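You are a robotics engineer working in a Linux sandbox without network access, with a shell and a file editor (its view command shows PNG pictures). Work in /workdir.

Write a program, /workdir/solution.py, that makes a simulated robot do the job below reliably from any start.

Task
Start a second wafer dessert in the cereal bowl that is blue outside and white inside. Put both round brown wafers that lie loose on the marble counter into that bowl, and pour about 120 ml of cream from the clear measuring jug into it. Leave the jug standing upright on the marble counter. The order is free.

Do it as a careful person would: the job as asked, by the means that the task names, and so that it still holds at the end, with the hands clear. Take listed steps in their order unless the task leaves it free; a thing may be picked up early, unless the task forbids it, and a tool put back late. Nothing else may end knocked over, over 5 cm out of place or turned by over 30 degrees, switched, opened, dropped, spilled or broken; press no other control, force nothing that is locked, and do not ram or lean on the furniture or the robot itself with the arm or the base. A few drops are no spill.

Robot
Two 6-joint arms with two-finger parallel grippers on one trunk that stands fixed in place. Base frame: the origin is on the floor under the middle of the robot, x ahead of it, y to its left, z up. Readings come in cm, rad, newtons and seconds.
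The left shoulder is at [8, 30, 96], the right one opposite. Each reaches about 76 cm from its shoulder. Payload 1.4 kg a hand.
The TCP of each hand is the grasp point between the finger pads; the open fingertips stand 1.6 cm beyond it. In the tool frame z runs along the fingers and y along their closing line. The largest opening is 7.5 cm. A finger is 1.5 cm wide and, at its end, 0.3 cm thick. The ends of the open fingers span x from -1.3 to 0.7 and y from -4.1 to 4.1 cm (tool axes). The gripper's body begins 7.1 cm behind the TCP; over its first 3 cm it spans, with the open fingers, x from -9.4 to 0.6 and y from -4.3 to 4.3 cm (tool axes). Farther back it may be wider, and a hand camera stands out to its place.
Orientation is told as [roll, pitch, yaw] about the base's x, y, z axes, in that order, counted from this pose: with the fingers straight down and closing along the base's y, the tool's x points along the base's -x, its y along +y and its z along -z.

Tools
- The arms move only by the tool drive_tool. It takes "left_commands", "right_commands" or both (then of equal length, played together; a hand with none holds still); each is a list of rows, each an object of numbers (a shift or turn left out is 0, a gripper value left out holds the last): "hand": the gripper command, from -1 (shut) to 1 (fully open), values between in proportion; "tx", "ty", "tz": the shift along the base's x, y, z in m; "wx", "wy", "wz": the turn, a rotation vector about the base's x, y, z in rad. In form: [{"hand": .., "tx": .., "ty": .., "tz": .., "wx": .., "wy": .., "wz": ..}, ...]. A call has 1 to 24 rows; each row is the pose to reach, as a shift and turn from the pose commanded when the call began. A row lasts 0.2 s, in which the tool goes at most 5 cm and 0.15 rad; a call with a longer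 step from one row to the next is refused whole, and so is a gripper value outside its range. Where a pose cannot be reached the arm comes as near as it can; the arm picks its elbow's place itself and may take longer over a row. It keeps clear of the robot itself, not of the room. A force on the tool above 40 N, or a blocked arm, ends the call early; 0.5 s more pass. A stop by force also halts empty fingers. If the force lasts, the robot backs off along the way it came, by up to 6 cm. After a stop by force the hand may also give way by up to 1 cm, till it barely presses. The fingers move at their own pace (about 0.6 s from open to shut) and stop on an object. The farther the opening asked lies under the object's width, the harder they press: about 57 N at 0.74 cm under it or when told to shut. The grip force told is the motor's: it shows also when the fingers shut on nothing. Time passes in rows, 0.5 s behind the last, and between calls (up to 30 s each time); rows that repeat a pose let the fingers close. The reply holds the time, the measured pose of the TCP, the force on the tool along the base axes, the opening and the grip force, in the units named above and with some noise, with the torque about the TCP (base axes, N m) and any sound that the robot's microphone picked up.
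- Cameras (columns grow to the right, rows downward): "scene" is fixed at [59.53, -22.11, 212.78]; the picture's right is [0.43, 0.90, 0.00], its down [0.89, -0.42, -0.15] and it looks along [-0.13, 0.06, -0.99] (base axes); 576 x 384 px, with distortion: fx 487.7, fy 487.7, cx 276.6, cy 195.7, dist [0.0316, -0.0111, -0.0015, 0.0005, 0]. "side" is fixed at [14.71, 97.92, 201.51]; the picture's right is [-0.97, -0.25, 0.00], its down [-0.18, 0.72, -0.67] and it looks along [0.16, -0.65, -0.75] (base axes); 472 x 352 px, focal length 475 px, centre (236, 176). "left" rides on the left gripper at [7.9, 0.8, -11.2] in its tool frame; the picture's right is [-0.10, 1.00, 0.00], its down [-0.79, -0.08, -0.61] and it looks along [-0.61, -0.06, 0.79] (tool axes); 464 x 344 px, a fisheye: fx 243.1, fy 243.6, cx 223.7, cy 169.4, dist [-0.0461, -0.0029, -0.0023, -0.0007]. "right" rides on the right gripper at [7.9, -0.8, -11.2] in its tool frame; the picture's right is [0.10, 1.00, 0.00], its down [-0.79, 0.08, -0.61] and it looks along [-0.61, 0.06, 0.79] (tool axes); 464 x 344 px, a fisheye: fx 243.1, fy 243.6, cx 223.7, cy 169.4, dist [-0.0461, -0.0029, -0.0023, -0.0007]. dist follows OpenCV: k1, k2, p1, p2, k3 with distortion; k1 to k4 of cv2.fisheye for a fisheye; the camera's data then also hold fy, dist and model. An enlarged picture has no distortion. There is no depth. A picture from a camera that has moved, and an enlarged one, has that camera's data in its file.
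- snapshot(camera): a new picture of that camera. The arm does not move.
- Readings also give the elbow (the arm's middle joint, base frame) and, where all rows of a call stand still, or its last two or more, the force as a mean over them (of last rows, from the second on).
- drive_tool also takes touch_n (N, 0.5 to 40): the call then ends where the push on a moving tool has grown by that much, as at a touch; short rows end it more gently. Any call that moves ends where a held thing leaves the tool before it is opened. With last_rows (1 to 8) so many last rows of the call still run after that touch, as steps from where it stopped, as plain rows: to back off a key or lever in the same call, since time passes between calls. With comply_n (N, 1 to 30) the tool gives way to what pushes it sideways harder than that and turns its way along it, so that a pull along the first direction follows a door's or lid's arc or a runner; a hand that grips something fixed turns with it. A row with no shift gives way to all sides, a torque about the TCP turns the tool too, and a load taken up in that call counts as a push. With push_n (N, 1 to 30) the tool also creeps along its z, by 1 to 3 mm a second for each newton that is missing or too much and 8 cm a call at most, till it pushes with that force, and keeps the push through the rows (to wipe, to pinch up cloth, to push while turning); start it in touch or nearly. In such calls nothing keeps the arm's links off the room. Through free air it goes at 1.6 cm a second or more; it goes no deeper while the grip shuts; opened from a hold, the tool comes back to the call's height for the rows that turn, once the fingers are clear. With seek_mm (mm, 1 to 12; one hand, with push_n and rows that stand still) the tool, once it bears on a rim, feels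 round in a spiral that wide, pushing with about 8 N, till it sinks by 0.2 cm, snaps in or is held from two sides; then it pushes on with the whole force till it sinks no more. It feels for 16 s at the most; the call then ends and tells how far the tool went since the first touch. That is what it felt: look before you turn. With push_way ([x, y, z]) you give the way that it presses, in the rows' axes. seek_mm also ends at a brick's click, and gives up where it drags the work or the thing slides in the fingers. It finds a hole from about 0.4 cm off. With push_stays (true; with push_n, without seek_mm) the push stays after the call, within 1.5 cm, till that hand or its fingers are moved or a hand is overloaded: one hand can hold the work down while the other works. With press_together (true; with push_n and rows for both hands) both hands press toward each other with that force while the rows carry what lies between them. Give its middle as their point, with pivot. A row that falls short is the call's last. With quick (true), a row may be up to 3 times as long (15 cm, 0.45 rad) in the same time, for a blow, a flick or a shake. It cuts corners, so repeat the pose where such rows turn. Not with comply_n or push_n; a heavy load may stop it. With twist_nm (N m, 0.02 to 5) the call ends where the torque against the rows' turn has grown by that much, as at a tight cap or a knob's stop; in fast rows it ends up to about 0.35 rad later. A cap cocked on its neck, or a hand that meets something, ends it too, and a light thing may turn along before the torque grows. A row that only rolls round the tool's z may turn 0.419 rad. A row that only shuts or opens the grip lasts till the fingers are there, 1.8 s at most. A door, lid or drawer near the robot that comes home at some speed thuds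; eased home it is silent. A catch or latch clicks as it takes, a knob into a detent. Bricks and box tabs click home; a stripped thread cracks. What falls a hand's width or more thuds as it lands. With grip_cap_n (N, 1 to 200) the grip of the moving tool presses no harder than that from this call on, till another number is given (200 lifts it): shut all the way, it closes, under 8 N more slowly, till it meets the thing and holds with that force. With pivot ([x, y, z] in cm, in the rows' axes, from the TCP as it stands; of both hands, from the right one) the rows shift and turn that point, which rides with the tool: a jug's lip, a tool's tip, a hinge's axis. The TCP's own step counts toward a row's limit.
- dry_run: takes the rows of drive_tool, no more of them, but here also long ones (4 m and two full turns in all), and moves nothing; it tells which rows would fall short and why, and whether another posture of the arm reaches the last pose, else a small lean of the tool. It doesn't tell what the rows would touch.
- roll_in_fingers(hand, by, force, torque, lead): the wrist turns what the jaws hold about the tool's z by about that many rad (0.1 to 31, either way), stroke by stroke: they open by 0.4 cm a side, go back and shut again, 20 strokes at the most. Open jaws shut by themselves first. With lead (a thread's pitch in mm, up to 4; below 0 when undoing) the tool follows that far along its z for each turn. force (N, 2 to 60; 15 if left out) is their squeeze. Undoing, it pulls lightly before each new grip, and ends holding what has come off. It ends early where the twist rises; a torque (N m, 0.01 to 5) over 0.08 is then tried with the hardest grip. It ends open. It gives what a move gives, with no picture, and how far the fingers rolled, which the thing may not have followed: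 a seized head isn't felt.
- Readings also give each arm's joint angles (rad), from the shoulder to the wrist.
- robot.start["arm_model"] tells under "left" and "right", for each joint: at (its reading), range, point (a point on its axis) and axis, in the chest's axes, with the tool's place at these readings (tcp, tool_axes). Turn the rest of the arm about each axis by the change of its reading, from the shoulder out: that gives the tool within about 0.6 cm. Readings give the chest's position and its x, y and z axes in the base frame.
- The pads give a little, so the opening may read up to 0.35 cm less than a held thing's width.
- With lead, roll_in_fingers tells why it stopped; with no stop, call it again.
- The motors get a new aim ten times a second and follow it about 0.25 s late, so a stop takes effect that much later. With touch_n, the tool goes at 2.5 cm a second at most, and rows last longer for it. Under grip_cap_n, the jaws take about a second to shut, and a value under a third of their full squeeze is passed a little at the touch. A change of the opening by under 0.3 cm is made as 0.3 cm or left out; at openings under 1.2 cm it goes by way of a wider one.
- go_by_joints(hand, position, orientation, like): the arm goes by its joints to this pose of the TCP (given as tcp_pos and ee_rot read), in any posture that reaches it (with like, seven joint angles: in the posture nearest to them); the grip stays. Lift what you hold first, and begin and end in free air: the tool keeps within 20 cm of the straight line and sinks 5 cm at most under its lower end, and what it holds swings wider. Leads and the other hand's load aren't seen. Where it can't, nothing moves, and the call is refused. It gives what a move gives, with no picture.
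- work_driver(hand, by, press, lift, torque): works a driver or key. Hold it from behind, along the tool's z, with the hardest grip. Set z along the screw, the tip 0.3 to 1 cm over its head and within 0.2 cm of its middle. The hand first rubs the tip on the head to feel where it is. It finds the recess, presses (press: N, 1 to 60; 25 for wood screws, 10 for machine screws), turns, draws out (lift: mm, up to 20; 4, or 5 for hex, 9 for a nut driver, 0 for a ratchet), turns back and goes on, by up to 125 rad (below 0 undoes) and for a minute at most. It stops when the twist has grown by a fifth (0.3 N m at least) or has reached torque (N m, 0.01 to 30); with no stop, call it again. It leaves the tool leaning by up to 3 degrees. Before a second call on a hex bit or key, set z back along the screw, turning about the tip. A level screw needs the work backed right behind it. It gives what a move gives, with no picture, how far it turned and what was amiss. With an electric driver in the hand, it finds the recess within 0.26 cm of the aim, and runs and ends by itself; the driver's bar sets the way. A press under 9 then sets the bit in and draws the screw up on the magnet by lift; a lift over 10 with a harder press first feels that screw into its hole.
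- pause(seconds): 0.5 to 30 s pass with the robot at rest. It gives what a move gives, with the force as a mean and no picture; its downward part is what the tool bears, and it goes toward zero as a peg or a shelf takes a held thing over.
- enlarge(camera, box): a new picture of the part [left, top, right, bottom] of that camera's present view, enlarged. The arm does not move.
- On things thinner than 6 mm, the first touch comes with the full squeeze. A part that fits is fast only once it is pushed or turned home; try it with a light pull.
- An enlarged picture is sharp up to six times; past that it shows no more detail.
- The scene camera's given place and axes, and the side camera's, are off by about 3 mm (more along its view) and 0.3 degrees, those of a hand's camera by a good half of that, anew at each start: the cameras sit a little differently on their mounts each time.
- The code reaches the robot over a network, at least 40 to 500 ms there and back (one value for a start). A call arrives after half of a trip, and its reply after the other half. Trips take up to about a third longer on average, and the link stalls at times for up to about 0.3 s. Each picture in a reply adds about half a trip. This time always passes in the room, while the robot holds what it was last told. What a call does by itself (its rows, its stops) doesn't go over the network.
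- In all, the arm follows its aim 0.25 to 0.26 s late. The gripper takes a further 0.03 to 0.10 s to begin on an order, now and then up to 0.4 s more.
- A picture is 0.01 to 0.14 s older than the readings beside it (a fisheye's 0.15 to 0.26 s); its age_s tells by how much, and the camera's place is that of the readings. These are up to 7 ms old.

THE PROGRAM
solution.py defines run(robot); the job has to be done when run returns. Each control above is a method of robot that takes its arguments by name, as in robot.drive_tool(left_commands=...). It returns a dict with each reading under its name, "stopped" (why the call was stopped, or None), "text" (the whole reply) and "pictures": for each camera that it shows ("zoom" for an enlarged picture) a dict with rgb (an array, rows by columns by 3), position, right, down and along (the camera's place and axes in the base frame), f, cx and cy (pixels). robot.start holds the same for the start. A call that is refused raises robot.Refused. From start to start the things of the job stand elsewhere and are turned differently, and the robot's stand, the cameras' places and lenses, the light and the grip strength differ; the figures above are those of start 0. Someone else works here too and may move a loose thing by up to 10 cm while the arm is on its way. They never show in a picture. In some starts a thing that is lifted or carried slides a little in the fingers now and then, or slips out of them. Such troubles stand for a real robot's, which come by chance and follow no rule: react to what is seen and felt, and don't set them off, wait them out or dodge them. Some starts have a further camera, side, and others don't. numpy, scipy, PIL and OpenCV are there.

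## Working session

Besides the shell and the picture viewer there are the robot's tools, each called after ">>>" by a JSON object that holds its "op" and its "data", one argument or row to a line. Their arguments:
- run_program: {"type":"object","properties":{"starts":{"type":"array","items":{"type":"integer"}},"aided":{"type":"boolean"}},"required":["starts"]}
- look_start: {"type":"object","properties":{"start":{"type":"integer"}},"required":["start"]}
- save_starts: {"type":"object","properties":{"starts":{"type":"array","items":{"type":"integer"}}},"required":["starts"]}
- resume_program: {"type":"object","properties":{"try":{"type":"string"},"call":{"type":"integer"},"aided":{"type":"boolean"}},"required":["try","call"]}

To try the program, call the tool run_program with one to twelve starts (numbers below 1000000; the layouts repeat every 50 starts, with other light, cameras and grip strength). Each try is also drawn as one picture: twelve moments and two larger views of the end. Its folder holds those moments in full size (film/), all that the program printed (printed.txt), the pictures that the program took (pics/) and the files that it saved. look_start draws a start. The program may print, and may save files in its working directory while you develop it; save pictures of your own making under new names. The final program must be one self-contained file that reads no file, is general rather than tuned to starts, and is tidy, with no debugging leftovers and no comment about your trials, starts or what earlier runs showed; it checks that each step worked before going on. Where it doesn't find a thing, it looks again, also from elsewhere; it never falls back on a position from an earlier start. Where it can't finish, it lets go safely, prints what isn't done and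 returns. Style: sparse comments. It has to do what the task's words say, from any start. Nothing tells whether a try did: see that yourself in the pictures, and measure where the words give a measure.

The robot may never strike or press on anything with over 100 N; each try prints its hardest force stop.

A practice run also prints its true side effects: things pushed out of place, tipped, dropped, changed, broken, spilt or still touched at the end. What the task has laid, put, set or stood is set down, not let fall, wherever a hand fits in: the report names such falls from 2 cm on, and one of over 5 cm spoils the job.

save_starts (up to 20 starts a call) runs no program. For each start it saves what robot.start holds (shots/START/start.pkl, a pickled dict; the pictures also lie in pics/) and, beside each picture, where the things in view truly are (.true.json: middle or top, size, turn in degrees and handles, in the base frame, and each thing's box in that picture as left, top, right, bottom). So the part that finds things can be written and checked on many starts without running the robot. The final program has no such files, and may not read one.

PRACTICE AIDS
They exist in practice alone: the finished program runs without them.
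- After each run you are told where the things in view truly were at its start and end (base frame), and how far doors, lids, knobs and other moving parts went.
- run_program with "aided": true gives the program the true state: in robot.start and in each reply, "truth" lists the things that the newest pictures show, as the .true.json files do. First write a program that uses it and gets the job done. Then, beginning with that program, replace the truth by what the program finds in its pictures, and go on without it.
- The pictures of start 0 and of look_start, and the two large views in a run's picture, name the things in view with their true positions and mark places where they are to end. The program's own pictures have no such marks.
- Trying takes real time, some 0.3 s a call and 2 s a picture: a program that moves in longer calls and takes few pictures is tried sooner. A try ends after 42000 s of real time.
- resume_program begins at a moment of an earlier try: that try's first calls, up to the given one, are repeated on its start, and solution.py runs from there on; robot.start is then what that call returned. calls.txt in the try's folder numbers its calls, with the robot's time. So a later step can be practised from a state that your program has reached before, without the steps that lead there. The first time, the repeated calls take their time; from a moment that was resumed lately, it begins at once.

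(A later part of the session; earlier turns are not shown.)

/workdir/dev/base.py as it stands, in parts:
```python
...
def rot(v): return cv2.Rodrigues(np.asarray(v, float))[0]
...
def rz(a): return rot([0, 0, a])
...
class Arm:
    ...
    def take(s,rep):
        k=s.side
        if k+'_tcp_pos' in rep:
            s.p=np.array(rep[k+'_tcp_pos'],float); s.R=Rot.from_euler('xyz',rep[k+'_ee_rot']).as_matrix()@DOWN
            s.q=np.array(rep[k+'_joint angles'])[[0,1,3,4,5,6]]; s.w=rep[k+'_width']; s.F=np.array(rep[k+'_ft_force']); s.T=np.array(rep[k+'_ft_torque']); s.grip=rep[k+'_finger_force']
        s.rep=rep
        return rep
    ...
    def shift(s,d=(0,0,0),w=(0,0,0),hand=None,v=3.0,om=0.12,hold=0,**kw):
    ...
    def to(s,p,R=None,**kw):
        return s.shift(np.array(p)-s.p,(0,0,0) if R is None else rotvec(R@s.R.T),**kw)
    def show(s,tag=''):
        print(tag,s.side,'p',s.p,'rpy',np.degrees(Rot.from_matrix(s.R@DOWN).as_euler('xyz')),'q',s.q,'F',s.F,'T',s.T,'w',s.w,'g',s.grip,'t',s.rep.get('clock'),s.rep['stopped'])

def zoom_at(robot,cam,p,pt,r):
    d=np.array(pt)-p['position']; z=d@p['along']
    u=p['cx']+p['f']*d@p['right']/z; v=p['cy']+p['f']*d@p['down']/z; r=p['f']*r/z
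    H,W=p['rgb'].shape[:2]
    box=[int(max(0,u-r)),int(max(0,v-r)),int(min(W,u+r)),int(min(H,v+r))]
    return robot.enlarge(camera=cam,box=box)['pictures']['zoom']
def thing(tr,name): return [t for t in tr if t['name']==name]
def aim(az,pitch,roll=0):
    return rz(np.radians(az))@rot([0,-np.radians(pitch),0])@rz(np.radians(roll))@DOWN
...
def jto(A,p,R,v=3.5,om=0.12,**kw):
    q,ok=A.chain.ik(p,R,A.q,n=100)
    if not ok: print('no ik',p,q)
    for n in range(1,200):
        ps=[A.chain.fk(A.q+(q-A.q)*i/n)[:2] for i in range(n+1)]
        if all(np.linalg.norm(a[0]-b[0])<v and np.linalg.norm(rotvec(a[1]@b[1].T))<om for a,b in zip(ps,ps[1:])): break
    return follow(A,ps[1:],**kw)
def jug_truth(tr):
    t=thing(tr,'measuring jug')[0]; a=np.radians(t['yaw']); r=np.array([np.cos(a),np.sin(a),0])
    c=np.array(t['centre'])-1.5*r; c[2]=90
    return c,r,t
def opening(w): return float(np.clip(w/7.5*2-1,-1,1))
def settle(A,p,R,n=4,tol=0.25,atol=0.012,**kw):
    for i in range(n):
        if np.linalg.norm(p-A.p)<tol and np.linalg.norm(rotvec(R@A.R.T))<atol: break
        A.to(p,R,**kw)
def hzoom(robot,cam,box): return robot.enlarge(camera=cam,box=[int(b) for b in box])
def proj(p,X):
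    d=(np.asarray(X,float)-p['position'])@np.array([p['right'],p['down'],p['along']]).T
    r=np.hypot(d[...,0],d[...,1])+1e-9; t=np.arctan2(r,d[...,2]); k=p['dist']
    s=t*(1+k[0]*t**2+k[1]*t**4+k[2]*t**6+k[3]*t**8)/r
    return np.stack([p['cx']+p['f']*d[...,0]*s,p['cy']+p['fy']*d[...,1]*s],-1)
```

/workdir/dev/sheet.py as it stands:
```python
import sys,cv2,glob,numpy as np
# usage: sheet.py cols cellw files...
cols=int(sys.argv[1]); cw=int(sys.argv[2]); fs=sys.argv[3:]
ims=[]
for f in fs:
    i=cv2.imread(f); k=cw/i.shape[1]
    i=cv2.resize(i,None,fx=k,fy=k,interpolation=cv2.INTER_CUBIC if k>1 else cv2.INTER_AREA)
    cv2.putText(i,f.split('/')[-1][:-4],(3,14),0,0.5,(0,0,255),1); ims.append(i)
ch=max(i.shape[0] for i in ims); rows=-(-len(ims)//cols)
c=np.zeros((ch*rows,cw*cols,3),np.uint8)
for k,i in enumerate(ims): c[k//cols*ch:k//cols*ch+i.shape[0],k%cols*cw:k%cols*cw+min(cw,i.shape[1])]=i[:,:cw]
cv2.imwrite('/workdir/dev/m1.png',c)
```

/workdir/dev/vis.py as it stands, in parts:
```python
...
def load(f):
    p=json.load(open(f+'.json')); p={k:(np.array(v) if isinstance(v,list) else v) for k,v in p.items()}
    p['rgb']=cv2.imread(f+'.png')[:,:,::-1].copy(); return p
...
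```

View /workdir/dev/m1.png

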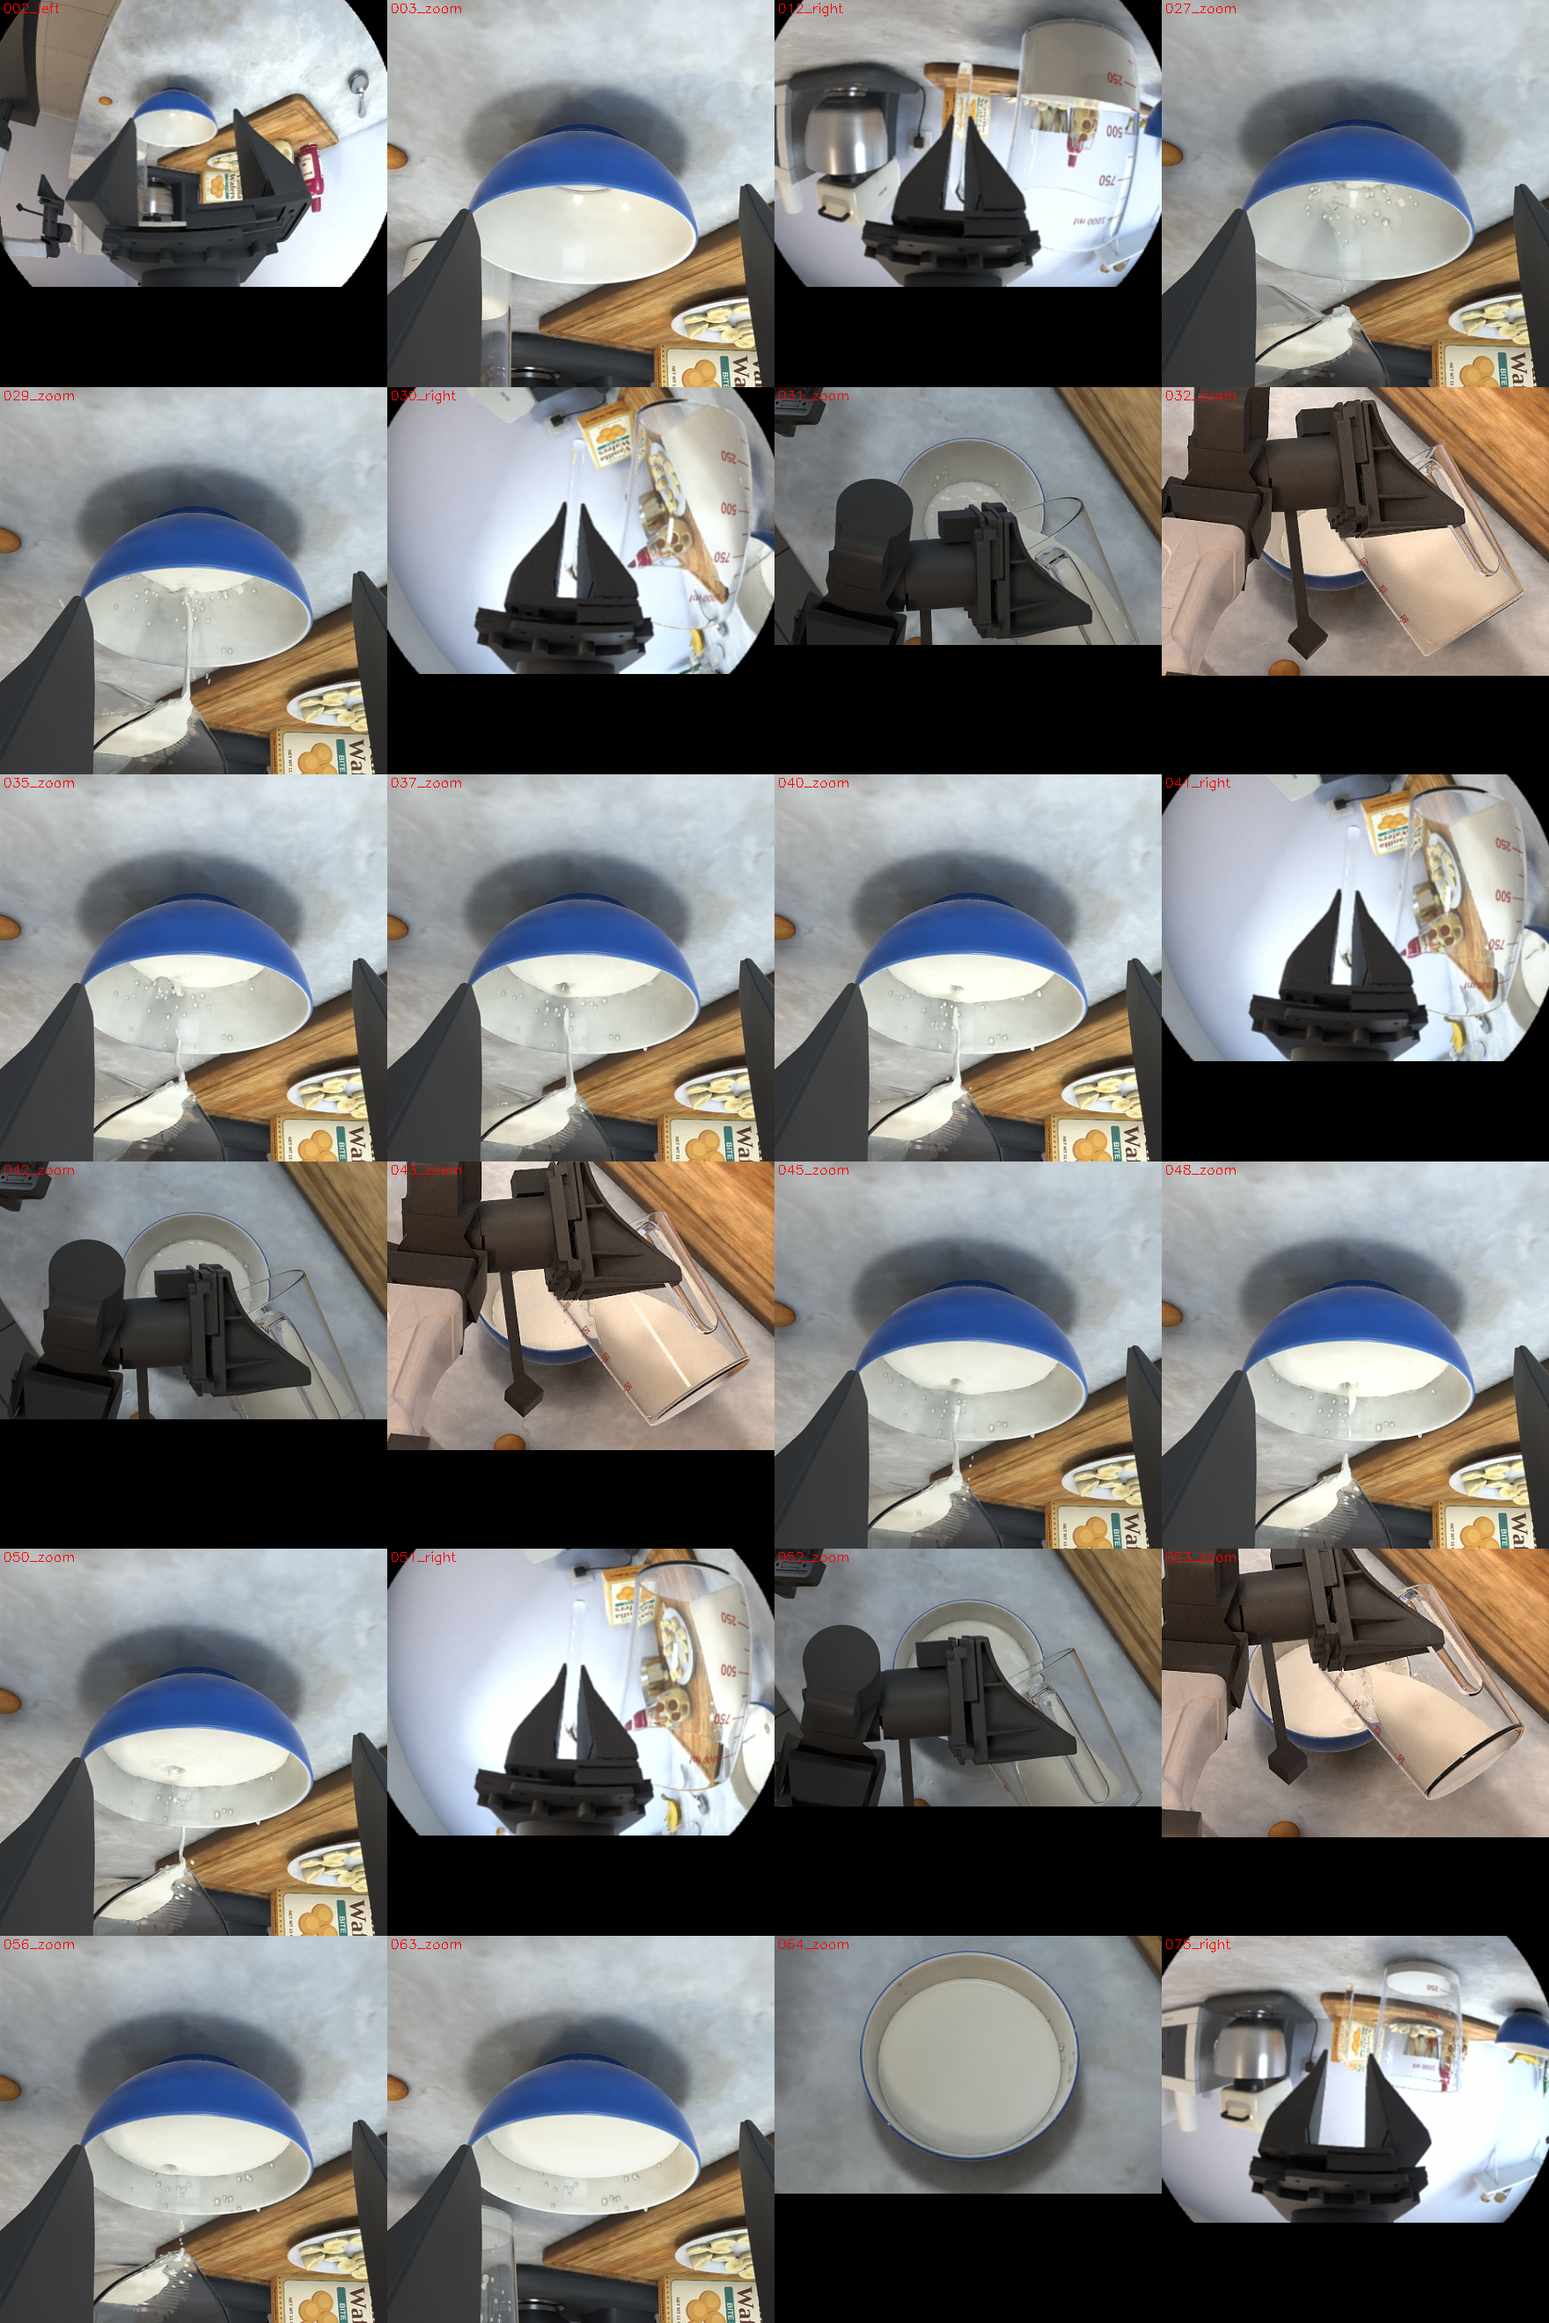

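```bash
cd /workdir; P=runs/006_start2/pics; python3 dev/sheet.py 2 860 $P/003_zoom.png $P/037_zoom.png $P/064_zoom.png $P/042_zoom.png; cat $P/003_zoom.json; cat $P/002_left.json
```

```text
{"position": [34.34, 28.44, 111.24], "right": [0.8598, 0.5085, 0.0467], "down": [0.1608, -0.3564, 0.9204], "along": [0.4846, -0.7838, -0.3882], "f": 633.9, "cx": 272.0, "cy": 326.1, "age_s": 0.217}{"position": [34.34, 28.45, 111.24], "right": [0.8598, 0.5085, 0.0466], "down": [0.1609, -0.3564, 0.9204], "along": [0.4846, -0.7838, -0.3882], "f": 243.1, "cx": 223.7, "cy": 169.4, "fy": 243.6, "dist": [-0.0461, -0.0029, -0.0023, -0.0007], "model": "fisheye", "age_s": 0.237}
```

View /workdir/dev/m1.png

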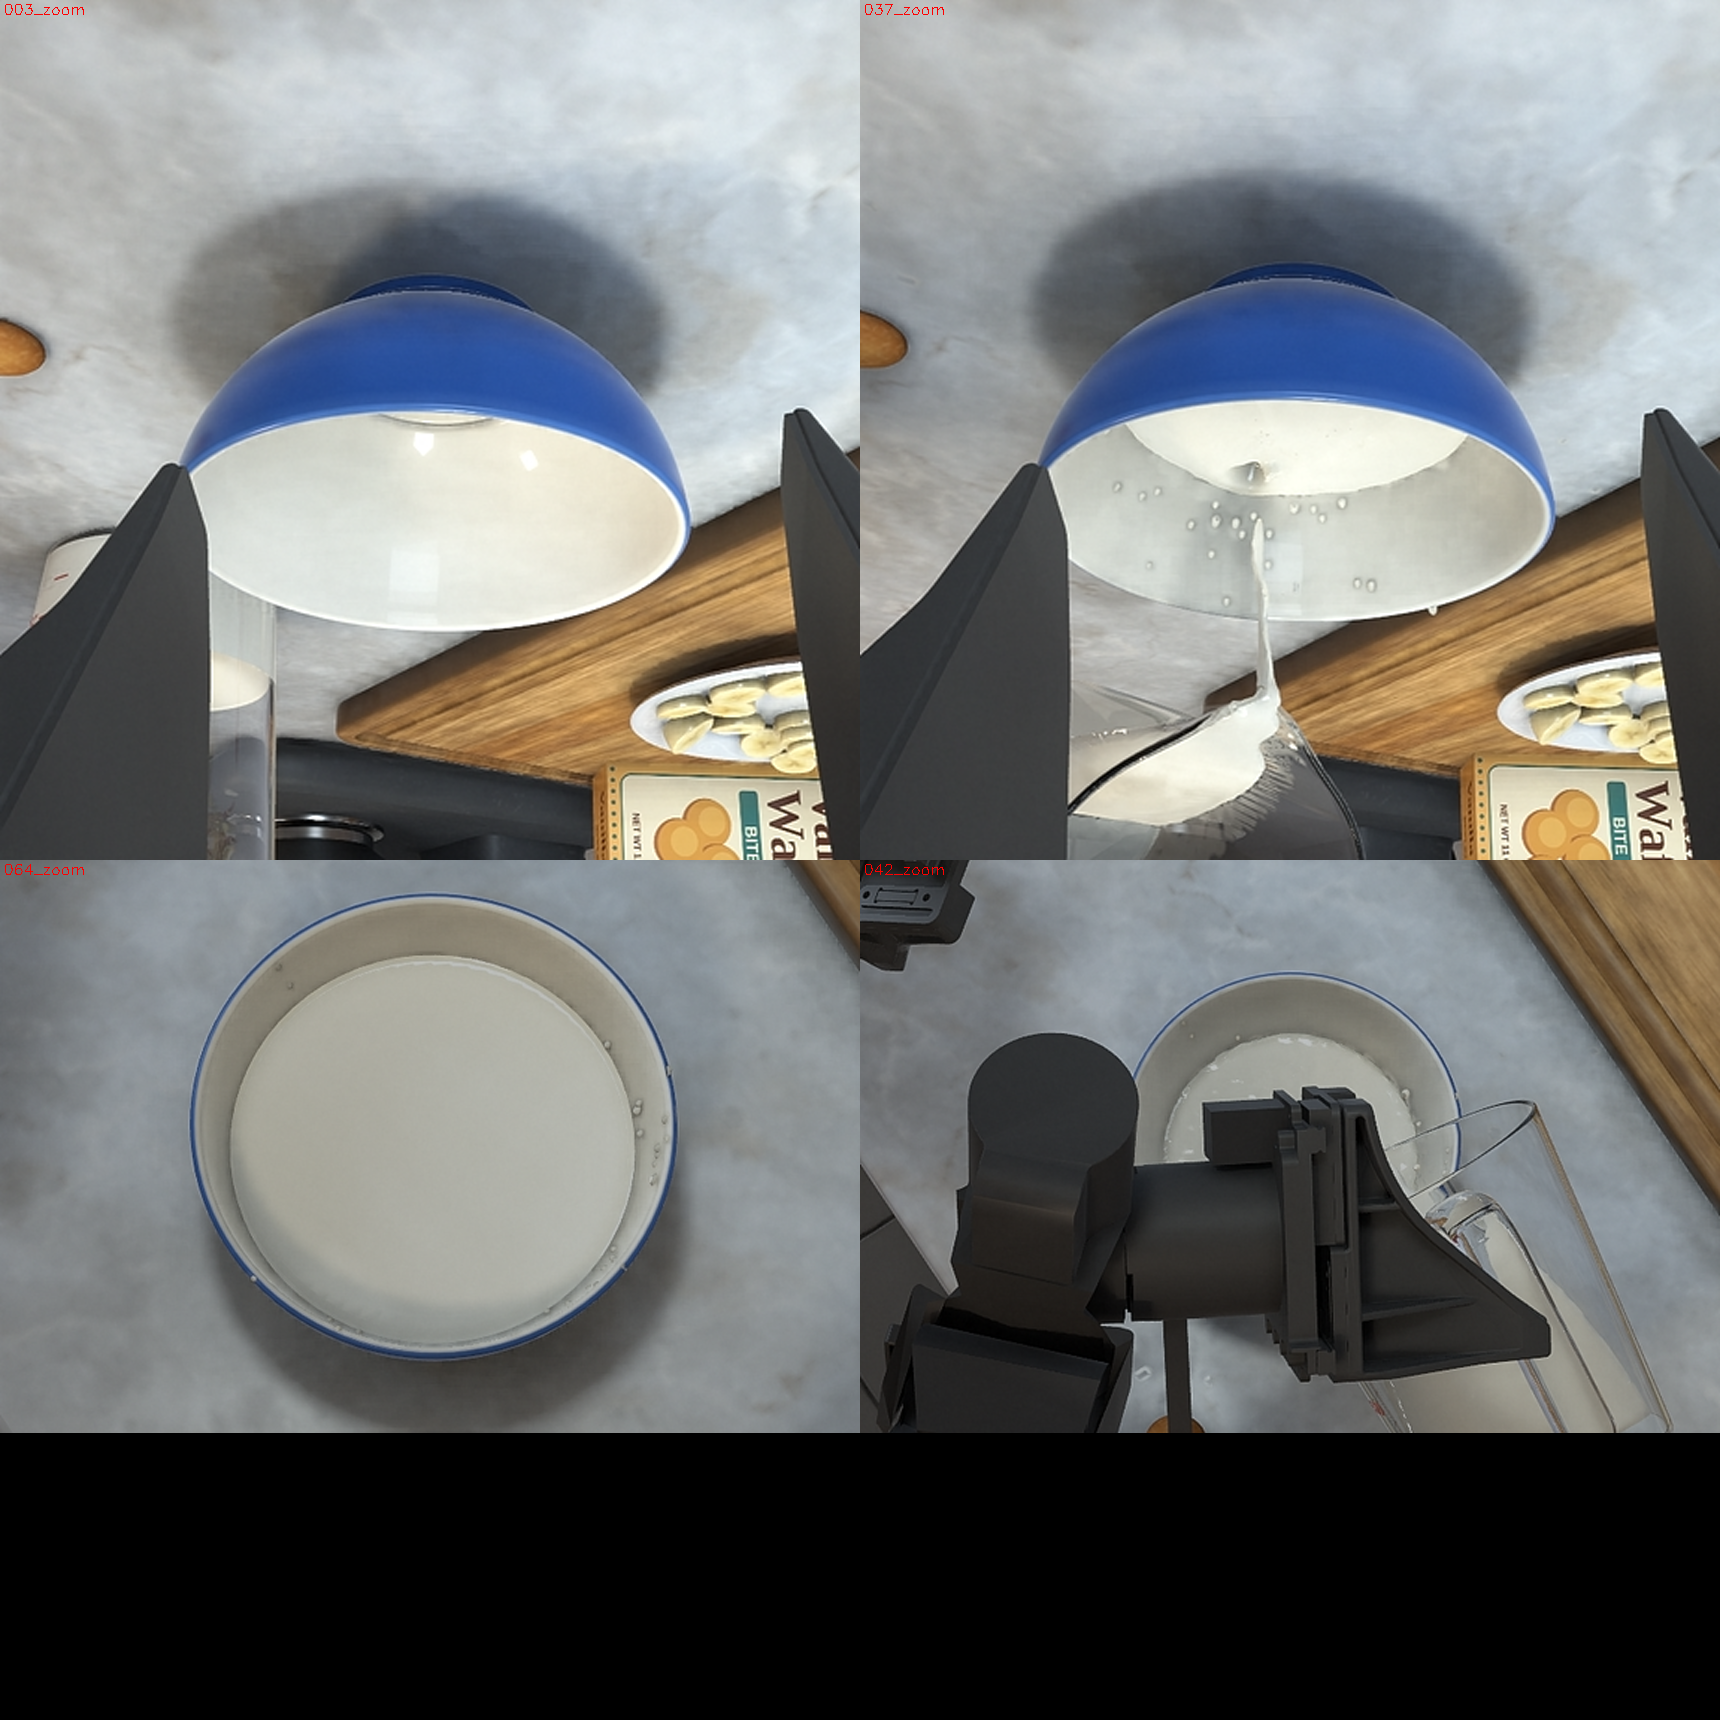

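```bash
cd /workdir; mkdir -p src; cat > src/a_geom.py <<'E'
"""Puts the two loose wafers into the cereal bowl and pours 120 ml of cream over them."""
import cv2
import numpy as np
from scipy import ndimage
from scipy.spatial.transform import Rotation

# Lengths are in cm, volumes in ml, angles in rad.
COUNTER = 90.0
UP = np.array([0.0, 0.0, 1.0])
rad = np.radians
norm = np.linalg.norm


class Trouble(Exception):
    pass


def turn(v):
    return cv2.Rodrigues(np.asarray(v, float))[0]


def turn_of(R):
    return Rotation.from_matrix(R).as_rotvec()


def about_z(a):
    return turn([0, 0, a])


def heading(a):
    return np.array([np.cos(a), np.sin(a), 0.0])


def bearing(v):
    return np.arctan2(v[1], v[0])


def wrap(a):
    return (a + np.pi) % (2 * np.pi) - np.pi


def unit(v):
    return v / (norm(v, axis=-1, keepdims=True) + 1e-12)


def gap(a, b):
    return norm(np.asarray(a)[..., :2] - np.asarray(b)[..., :2], axis=-1)


def ring(r, z, a):
    return np.stack(np.broadcast_arrays(r * np.cos(a), r * np.sin(a), z), -1)


class Pose:
    def __init__(self, p=(0, 0, 0), R=np.eye(3)):
        self.p, self.R = np.array(p, float), np.array(R, float)

    def __call__(self, points):
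        return np.asarray(points, float) @ self.R.T + self.p

    def __mul__(self, other):
        return Pose(self(other.p), self.R @ other.R)

    def inverse(self):
        return Pose(-self.R.T @ self.p, self.R.T)

    def moved(self, shift=(0, 0, 0), rotation=(0, 0, 0)):
        return Pose(self.p + shift, turn(rotation) @ self.R)

    def off(self, other):
        return norm(other.p - self.p), norm(turn_of(other.R @ self.R.T))

    def toward(self, other, share):
        return self.moved((other.p - self.p) * share, turn_of(other.R @ self.R.T) * share)

    @property
    def yaw(self):
        return bearing(self.R[:, 0])

    @property
    def lean(self):
        return np.arccos(np.clip(self.R[2, 2], -1, 1))


class View:
    """A picture with its camera."""

    def __init__(self, picture):
        self.rgb = np.asarray(picture["rgb"], np.float32)
        self.size = np.array(self.rgb.shape[1::-1])
        self.eye = np.array(picture["position"], float)
        self.axes = np.array([picture["right"], picture["down"], picture["along"]], float)
        self.f = np.array([picture["f"], picture.get("fy", picture["f"])], float)
        self.centre = np.array([picture["cx"], picture["cy"]], float)
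        self.dist = picture.get("dist")
        self.fisheye = picture.get("model") == "fisheye"
        self.layers = {}

    def _bend(self, xy):
        if self.dist is None:
            return xy
        k, r2 = self.dist, (xy ** 2).sum(-1, keepdims=True)
        if self.fisheye:
            r = np.sqrt(r2) + 1e-9
            t = np.arctan(r)
            return xy * t * (1 + k[0] * t ** 2 + k[1] * t ** 4 + k[2] * t ** 6 + k[3] * t ** 8) / r
        r2 = np.minimum(r2, 2.0)
        cross = 2 * xy[..., :1] * xy[..., 1:] * np.array([k[2], k[3]])
        return xy * (1 + k[0] * r2 + k[1] * r2 ** 2 + k[4] * r2 ** 3) + cross + (r2 + 2 * xy ** 2) * np.array([k[3], k[2]])

    def project(self, points):
        d = (np.asarray(points, float) - self.eye) @ self.axes.T
        return self._bend(d[..., :2] / np.maximum(d[..., 2:], 1e-3)) * self.f + self.centre

    def rays(self, pixels):
        bent = (np.asarray(pixels, float) - self.centre) / self.f
        xy = bent.copy()
        for _ in range(0 if self.dist is None else 25):
            xy += (bent - self._bend(xy)) * (1 + (xy ** 2).sum(-1, keepdims=True) * self.fisheye) ** 0.7
        return unit(np.concatenate([xy, np.ones_like(xy[..., :1])], -1) @ self.axes)

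    def on_level(self, pixels, z):
        d = self.rays(pixels)
        return self.eye + d * (z - self.eye[2]) / d[..., 2:]

    def shows(self, pixels, margin=2):
        return ((pixels >= margin) & (pixels < self.size - 1 - margin)).all(-1)

    def scale(self, point):
        return self.f[0] / norm(point - self.eye)

    def layer(self, name, blur=0.8):
        if (name, blur) not in self.layers:
            r, g, b = np.log(cv2.GaussianBlur(self.rgb, (0, 0), 0.6) + 20).transpose(2, 0, 1)
            image = {"blue": b - r, "red": r - g - np.maximum(g - b, 0), "light": (r + g + b) / 3,
                     "colour": np.dstack([r, g, b])}[name]
            self.layers[name, blur] = cv2.GaussianBlur(image, (0, 0), blur)
        return self.layers[name, blur]


def sample(image, pixels):
    grid = pixels.reshape(-1, pixels.shape[-2], 2).astype(np.float32)
    values = cv2.remap(image, grid[..., 0], grid[..., 1], cv2.INTER_LINEAR, borderMode=cv2.BORDER_REPLICATE)
    return values.reshape(pixels.shape[:-1] + image.shape[2:])


class Edge:
    """Points of a thing's outline, with what the picture shows across it."""

    def __init__(self, points, along, outward, layer, kind, full):
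        self.points, self.along, self.outward = points, along, outward
        self.layer, self.kind, self.full = layer, kind, full

    def in_view(self, view, pose):
        pixels = view.project(pose(self.points))
        t = unit(view.project(pose(self.points + 0.05 * self.along)) - pixels)
        normals = np.stack([t[:, 1], -t[:, 0]], -1)
        out = view.project(pose(self.points + 0.05 * self.outward)) - pixels
        return pixels, normals * np.sign((normals * out).sum(-1, keepdims=True) + 1e-12)

    def response(self, view, pixels, normals, step):
        """From 0 to about 1: how much each pixel looks like this edge."""
        image = view.layer(self.layer, round(0.6 * step, 1))
        inner, outer = sample(image, pixels - step * normals), sample(image, pixels + step * normals)
        if self.kind == "change":
            value = norm(outer - inner, axis=-1)
        elif self.kind in ("rise", "fall"):
            value = (outer - inner) * (1 if self.kind == "rise" else -1)
        else:
            inner, outer = sample(image, pixels - 2 * step * normals), sample(image, pixels + 2 * step * normals)
            sign = 1 if self.kind == "ridge" else -1
            middle = sample(image, pixels)
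            value = np.minimum(sign * (middle - inner), sign * (middle - outer))
        value = np.maximum(value, 0) * view.shows(pixels)
        return value / (value + self.full)


def best_shift(view, edges, pose, span):
    """The shift across the line of sight, of up to span, that lays the edges best on the picture."""
    reach = span * view.scale(pose.p)
    step = max(1.0, reach / 20)
    axis = np.arange(-reach, reach + 0.1, step)
    shifts = np.stack(np.meshgrid(axis, axis), -1).reshape(-1, 2)
    score = 0
    for edge in edges:
        pixels, normals = edge.in_view(view, pose)
        score = score + edge.response(view, pixels + shifts[:, None], normals, step).sum(1)
    middle = pose(np.vstack([e.points for e in edges]).mean(0))
    return view.rays(view.project(middle) + shifts[np.argmax(score)]) * norm(middle - view.eye) + view.eye - middle


def fit(view, outline, prior, spread, search=0.0, spans=(0.8, 0.5, 0.3, 0.2, 0.15), start=None):
    """Fits a thing's outline to a picture. Gives the pose and each edge's share of matched points."""
    pose, spread = start or prior, np.asarray(spread, float)
    if search:
        pose = pose.moved(best_shift(view, outline(pose.inverse()(view.eye)), pose, search))
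    for span in spans:
        reach = max(3.0, span * view.scale(pose.p))
        step = max(1.0, reach / 10)
        offsets = np.linspace(-reach, reach, 41)
        found = []
        for edge in outline(pose.inverse()(view.eye)):
            pixels, normals = edge.in_view(view, pose)
            score = edge.response(view, pixels[:, None] + offsets[:, None] * normals[:, None], normals[:, None], step)
            score = ndimage.gaussian_filter1d(score, 1.0, axis=1) * (1 - 0.3 * (offsets / reach) ** 2)
            at = offsets[score.argmax(1)]
            found.append((edge.points, pixels + at[:, None] * normals, normals, score.max(1)))
        points, targets, normals, strength = (np.concatenate(part) for part in zip(*found))

        def misses(p):
            return ((view.project(p(points)) - targets) * normals).sum(-1)

        noise = max(0.8, reach / 4)
        for _ in range(4):
            miss = misses(pose)
            slope = np.stack([(misses(pose.moved(d[:3], d[3:])) - miss) / 1e-3 for d in np.eye(6) * 1e-3], -1)
            weight = strength ** 2 / (1 + (miss / noise) ** 2) ** 2 / noise ** 2
            drift = np.r_[pose.p - prior.p, turn_of(pose.R @ prior.R.T)]
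            d = np.linalg.solve(slope.T * weight @ slope + np.diag(spread ** -2.0),
                                -slope.T @ (weight * miss) - drift / spread ** 2)
            pose = pose.moved(d[:3], d[3:])
    good = (np.abs(misses(pose)) < max(1.5, 0.07 * view.scale(pose.p))) & (strength > 0.3)
    return pose, [part.mean() if len(part) else 0.0 for part in np.split(good, np.cumsum([len(f[0]) for f in found])[:-1])]


def circle(r, z, angles, *look):
    return Edge(ring(r, z, angles), ring(1, 0, angles + np.pi / 2), ring(1, 0, angles), *look)


def flanks(radii, heights, eye, *look):
    """The silhouette of a round body seen from eye."""
    slope = np.gradient(radii, heights)
    facing = (radii + slope * (eye[2] - heights)) / norm(eye[:2])
    seen = np.abs(facing) < 1
    a = bearing(eye) + np.r_[np.arccos(facing[seen]), -np.arccos(facing[seen])]
    r, z, s = (np.tile(v[seen], 2) for v in (radii, heights, slope))
    points, outward = ring(r, z, a), unit(ring(1, -s, a))
    return Edge(points, unit(np.cross(outward, points - eye)), outward, *look)
E
cat > dev/t.py <<'E'
import sys,json,glob,pickle; sys.path.insert(0,'/workdir/dev')
for f in sorted(glob.glob('/workdir/src/[a-c]_*.py')): exec(compile(open(f).read(),f,'exec'))
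np.set_printoptions(precision=2,suppress=True,linewidth=160)
def lv(f):
    import vis; return View(vis.load(f[:-4] if f.endswith('.png') else f))
def draw(view,edges,pose,k=2,im=None,col=(0,0,255)):
    if im is None: im=cv2.resize(view.rgb[:,:,::-1].astype('u1'),None,fx=k,fy=k,interpolation=cv2.INTER_CUBIC)
    for e in edges:
        for u in view.project(pose(e.points if isinstance(e,Edge) else e)):
            if np.abs(u).max()<5000: cv2.circle(im,tuple(((u+.5)*k-.5).round().astype(int).tolist()),1,col,-1)
    return im
def sheet(ims,cols,w=None,out='/workdir/dev/m1.png'):
    if w: ims=[cv2.resize(i,None,fx=w/i.shape[1],fy=w/i.shape[1],interpolation=cv2.INTER_AREA) for i in ims]
    W=max(i.shape[1] for i in ims);H=max(i.shape[0] for i in ims); c=np.zeros((H*-(-len(ims)//cols),W*cols,3),'u1')
    for k,i in enumerate(ims): c[k//cols*H:k//cols*H+i.shape[0],k%cols*W:k%cols*W+i.shape[1]]=i
    cv2.imwrite(out,c)
E
cat > dev/bowl1.py <<'E'
from t import *
P='/workdir/runs/006_start2/pics/'
A=np.linspace(0,2*np.pi,120,endpoint=False)
def outline(eye):
    near=np.cos(A-bearing(eye))>0.1
    return [circle(7.3,6.8,A[near],'blue','rise',0.1),circle(7.3,6.8,A[~near],'colour','change',0.1)]
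ims=[]
for f in ('003_zoom','037_zoom','063_zoom'):
    v=lv(P+f)
    pose,q=fit(v,outline,Pose([49.1,1.6,90]),[2,2,2,.1,.1,.001],search=3)
    print(pose.p,np.degrees(turn_of(pose.R)),q)
    ims.append(draw(v,outline(pose.inverse()(v.eye)),pose))
    # outer profile: largest radius whose ring stays inside the bowl's silhouette
    m=(v.layer('blue')>0.35).astype('u1'); hull=cv2.convexHull(np.vstack([cv2.findNonZero(cv2.morphologyEx(m,cv2.MORPH_OPEN,np.ones((3,3))))[:,0],v.project(pose(ring(7.4,6.8,A))).astype('i4')]))
    out=[]
    for z in np.arange(0,6.6,0.5):
        for r in np.arange(7.6,1,-0.02):
            if min(cv2.pointPolygonTest(hull,tuple(u),True) for u in v.project(pose(ring(r,z,A))))>-0.8: break
        out.append(r)
    print(np.array(out))
v=lv(P+'064_zoom')
o2=lambda eye:[circle(7.3,6.8,A,'blue','rise',0.1)]
pose,q=fit(v,o2,Pose([49.1,1.6,90]),[2,2,3,.001,.001,.001],search=2); print(pose.p,q)
ims.append(draw(v,o2(0),pose))
sheet(ims,2,700)
E
cd dev; time python3 bowl1.py
```

```text
[48.99  1.57 89.44] [ 2.37 -2.04  0.  ] [np.float64(0.875), np.float64(0.859375)]
[3.46 3.88 4.3  4.7  5.12 5.54 5.94 6.3  6.54 6.72 6.9  7.06 7.22 7.36]
[49.09  1.73 89.36] [ 2.51 -2.04  0.  ] [np.float64(0.8928571428571429), np.float64(0.859375)]
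[3.5  3.92 4.36 4.78 5.22 5.64 6.06 6.38 6.62 6.8  6.98 7.12 7.28 7.4 ]
[49.04  1.82 89.38] [ 2.48 -1.92  0.  ] [np.float64(0.8928571428571429), np.float64(0.859375)]
[3.46 3.88 4.3  4.7  5.12 5.54 5.94 6.28 6.52 6.72 6.88 7.06 7.22 7.38]
[48.81  1.34 90.79] [np.float64(1.0)]
real	0m1.361s
user	0m1.444s
sys	0m0.060s
```

View /workdir/dev/m1.png

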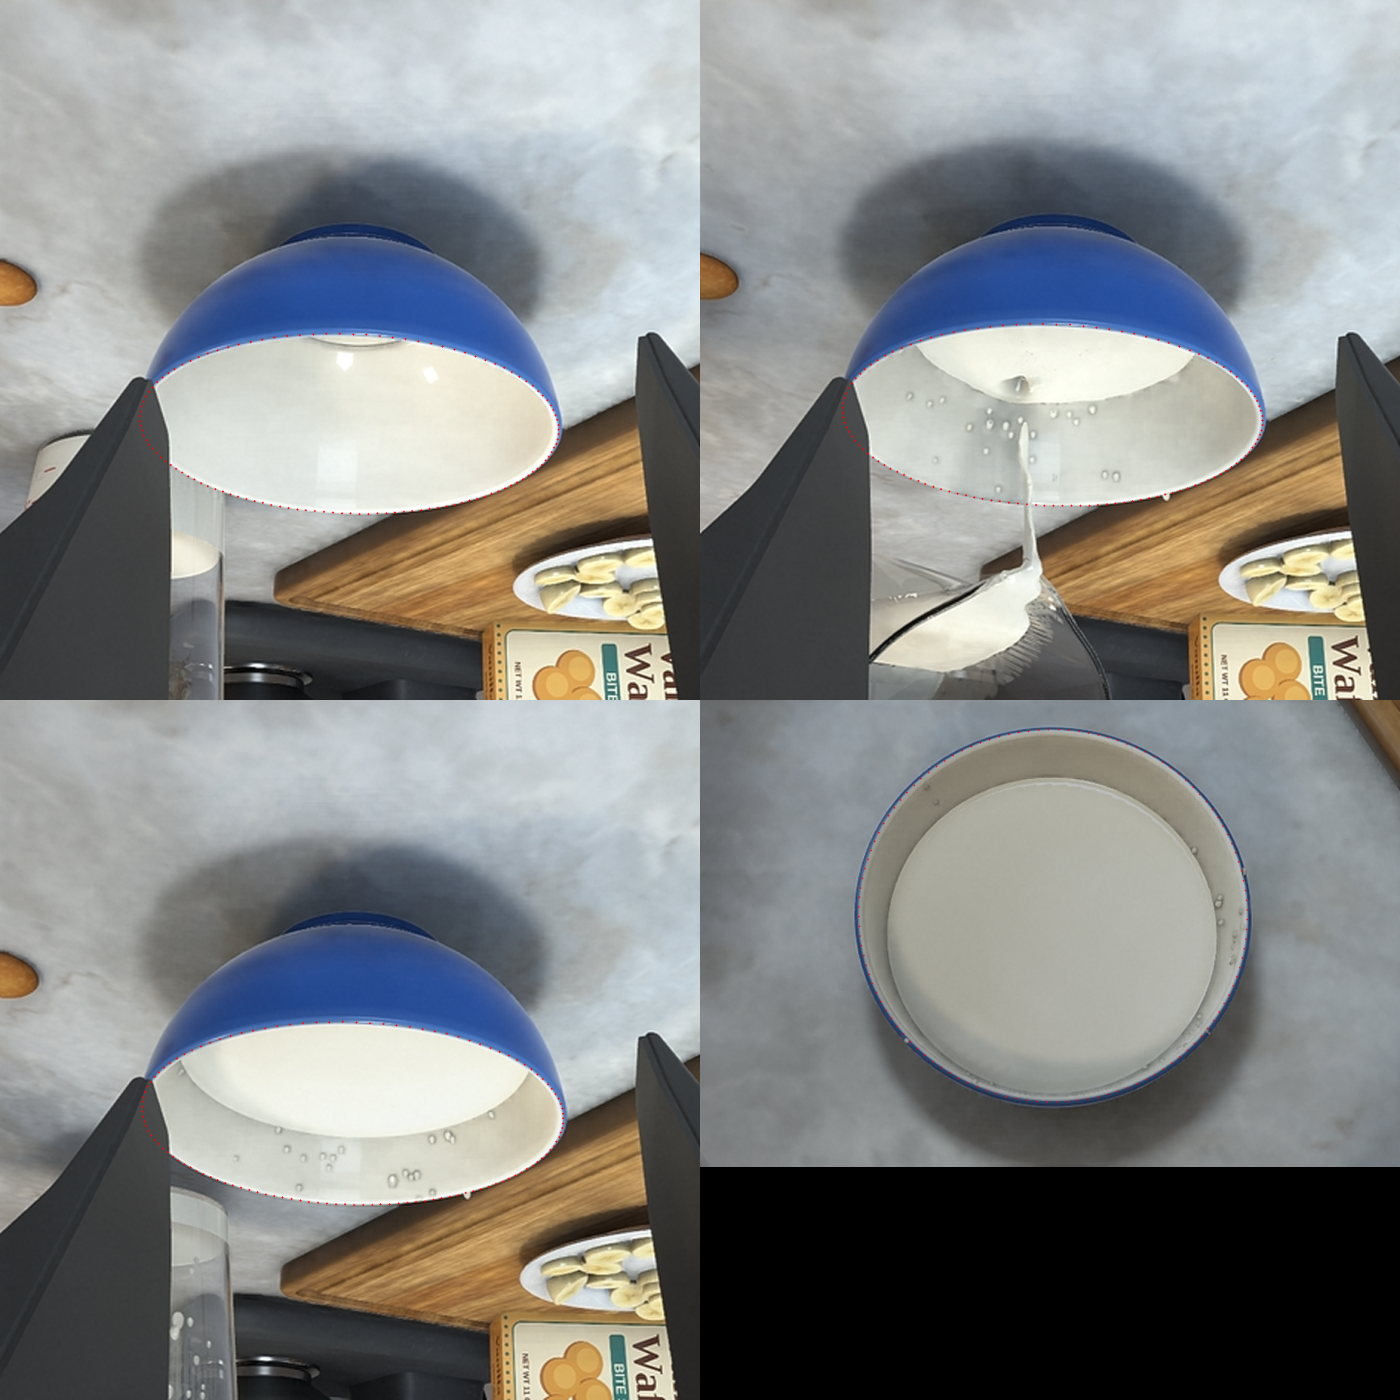

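```bash
cd /workdir; cat > dev/e4.py <<'E'
def hz(robot,cam,pts,m=6):
    p=robot.snapshot(camera=cam)['pictures'][cam]; u=proj(p,pts); lo=np.maximum(u.min(0)-m,0); hi=np.minimum(u.max(0)+m,[464,344])
    box=[lo[0],lo[1],hi[0],hi[1]]; hzoom(robot,cam,box); return box
def cyl(c,r,z0,z1): return np.array([[c[0]+r*np.cos(a),c[1]+r*np.sin(a),z] for a in np.arange(0,6.3,0.3) for z in (z0,z1)])
def run(robot):
    st=robot.start
    L=Arm(robot,'left',st); R=Arm(robot,'right',st)
    sc=st['pictures']['scene']; sd=st['pictures']['side']
    c,r,t=jug_truth(st['truth']); bowl=np.array(thing(st['truth'],'cereal bowl')[0]['centre'])
    jto(L,bowl+[-8,16,8],aim(-55,60)); settle(L,bowl+[-8,12,4],aim(-50,62)); hz(robot,'left',cyl(bowl,8,90,97),12)
    L.shift((0,0,8))
    jto(L,bowl+[-4,9,14],aim(-45,22)); L.show(); hz(robot,'left',cyl(bowl,7.5,96,97),15)
    jto(L,bowl+[-8,15,15],aim(-45,22)); L.show('watch'); lbox=hz(robot,'left',cyl(bowl,7.5,96,97),15)
    zoom_at(robot,'scene',sc,bowl,8.5)
    G=aim(t['yaw']+90,60); g=c+9.5*r+[0,0,8]
    jto(R,g-G[:,2]*10,G,hand=opening(3.0)); hz(robot,'right',cyl(c,7,90,105),10)
    settle(R,g-G[:,2]*4,G); hz(robot,'right',cyl(c,7,90,105),10); hz(robot,'right',cyl(c+8*r,3,92,105),10)
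    settle(R,g+G[:,2]*1,G,v=1); R.show('in')
    R.shift(hand=-1,hold=5); R.show('shut'); print(jug_truth(R.rep['truth'])[2])
    p0,R0=R.p.copy(),R.R.copy()
    c,r,t=jug_truth(robot.snapshot(camera='right')['truth'])
    rbox=hz(robot,'right',cyl(c,6,90,97),10); hz(robot,'right',cyl(c,6,96,105),10)
    for dz in (1,2,3,4,4):
        R.to(p0+[0,0,dz],R0,v=0.7,om=0.03)
    J0=rz(np.radians(t['yaw'])); lip0=c-7.1*r+[0,0,14.4]
    Rrel=J0.T@R0; prel=J0.T@(p0-lip0)
    def pose(th,lip,az=-90):
        J=rz(np.radians(az))@rot([0,-np.radians(th),0]); return lip+J@prel,J@Rrel
    b=bowl*[1,1,0]
    way=[(0,lip0+[0,0,4]),(30,b+[0,-6,105]),(50,b+[0,-2.5,101])]
    for th in (58,60,61.5,63,64.5,67):
        for a,lip in way: R.to(*pose(a,lip),v=1.5,om=0.06)
        settle(R,*pose(54,b+[0,-2,99.7]),n=1,v=1,om=0.02)
        settle(R,*pose(th,b+[0,-2,99.3]),n=1,v=1,om=0.01,hold=8); R.show(th)
        print(jug_truth(R.rep['truth'])[2])
        R.take(robot.pause(seconds=4))
        for a,lip in way[::-1]: R.to(*pose(a,lip),v=1.5,om=0.06)
        settle(R,*pose(*way[0]),n=2); robot.pause(seconds=3)
        hzoom(robot,'right',rbox); hzoom(robot,'left',lbox); zoom_at(robot,'scene',sc,bowl,8.5)
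    for dz in (2,1,0,-0.5,-0.5):
        R.to(p0+[0,0,dz],R0,v=0.7,om=0.03)
    R.shift(hand=opening(3),hold=4); R.show('open')
    R.to(g-G[:,2]*10,G,v=1)
E
cat dev/base.py dev/e4.py > solution.py
```

```text
(no output)
```

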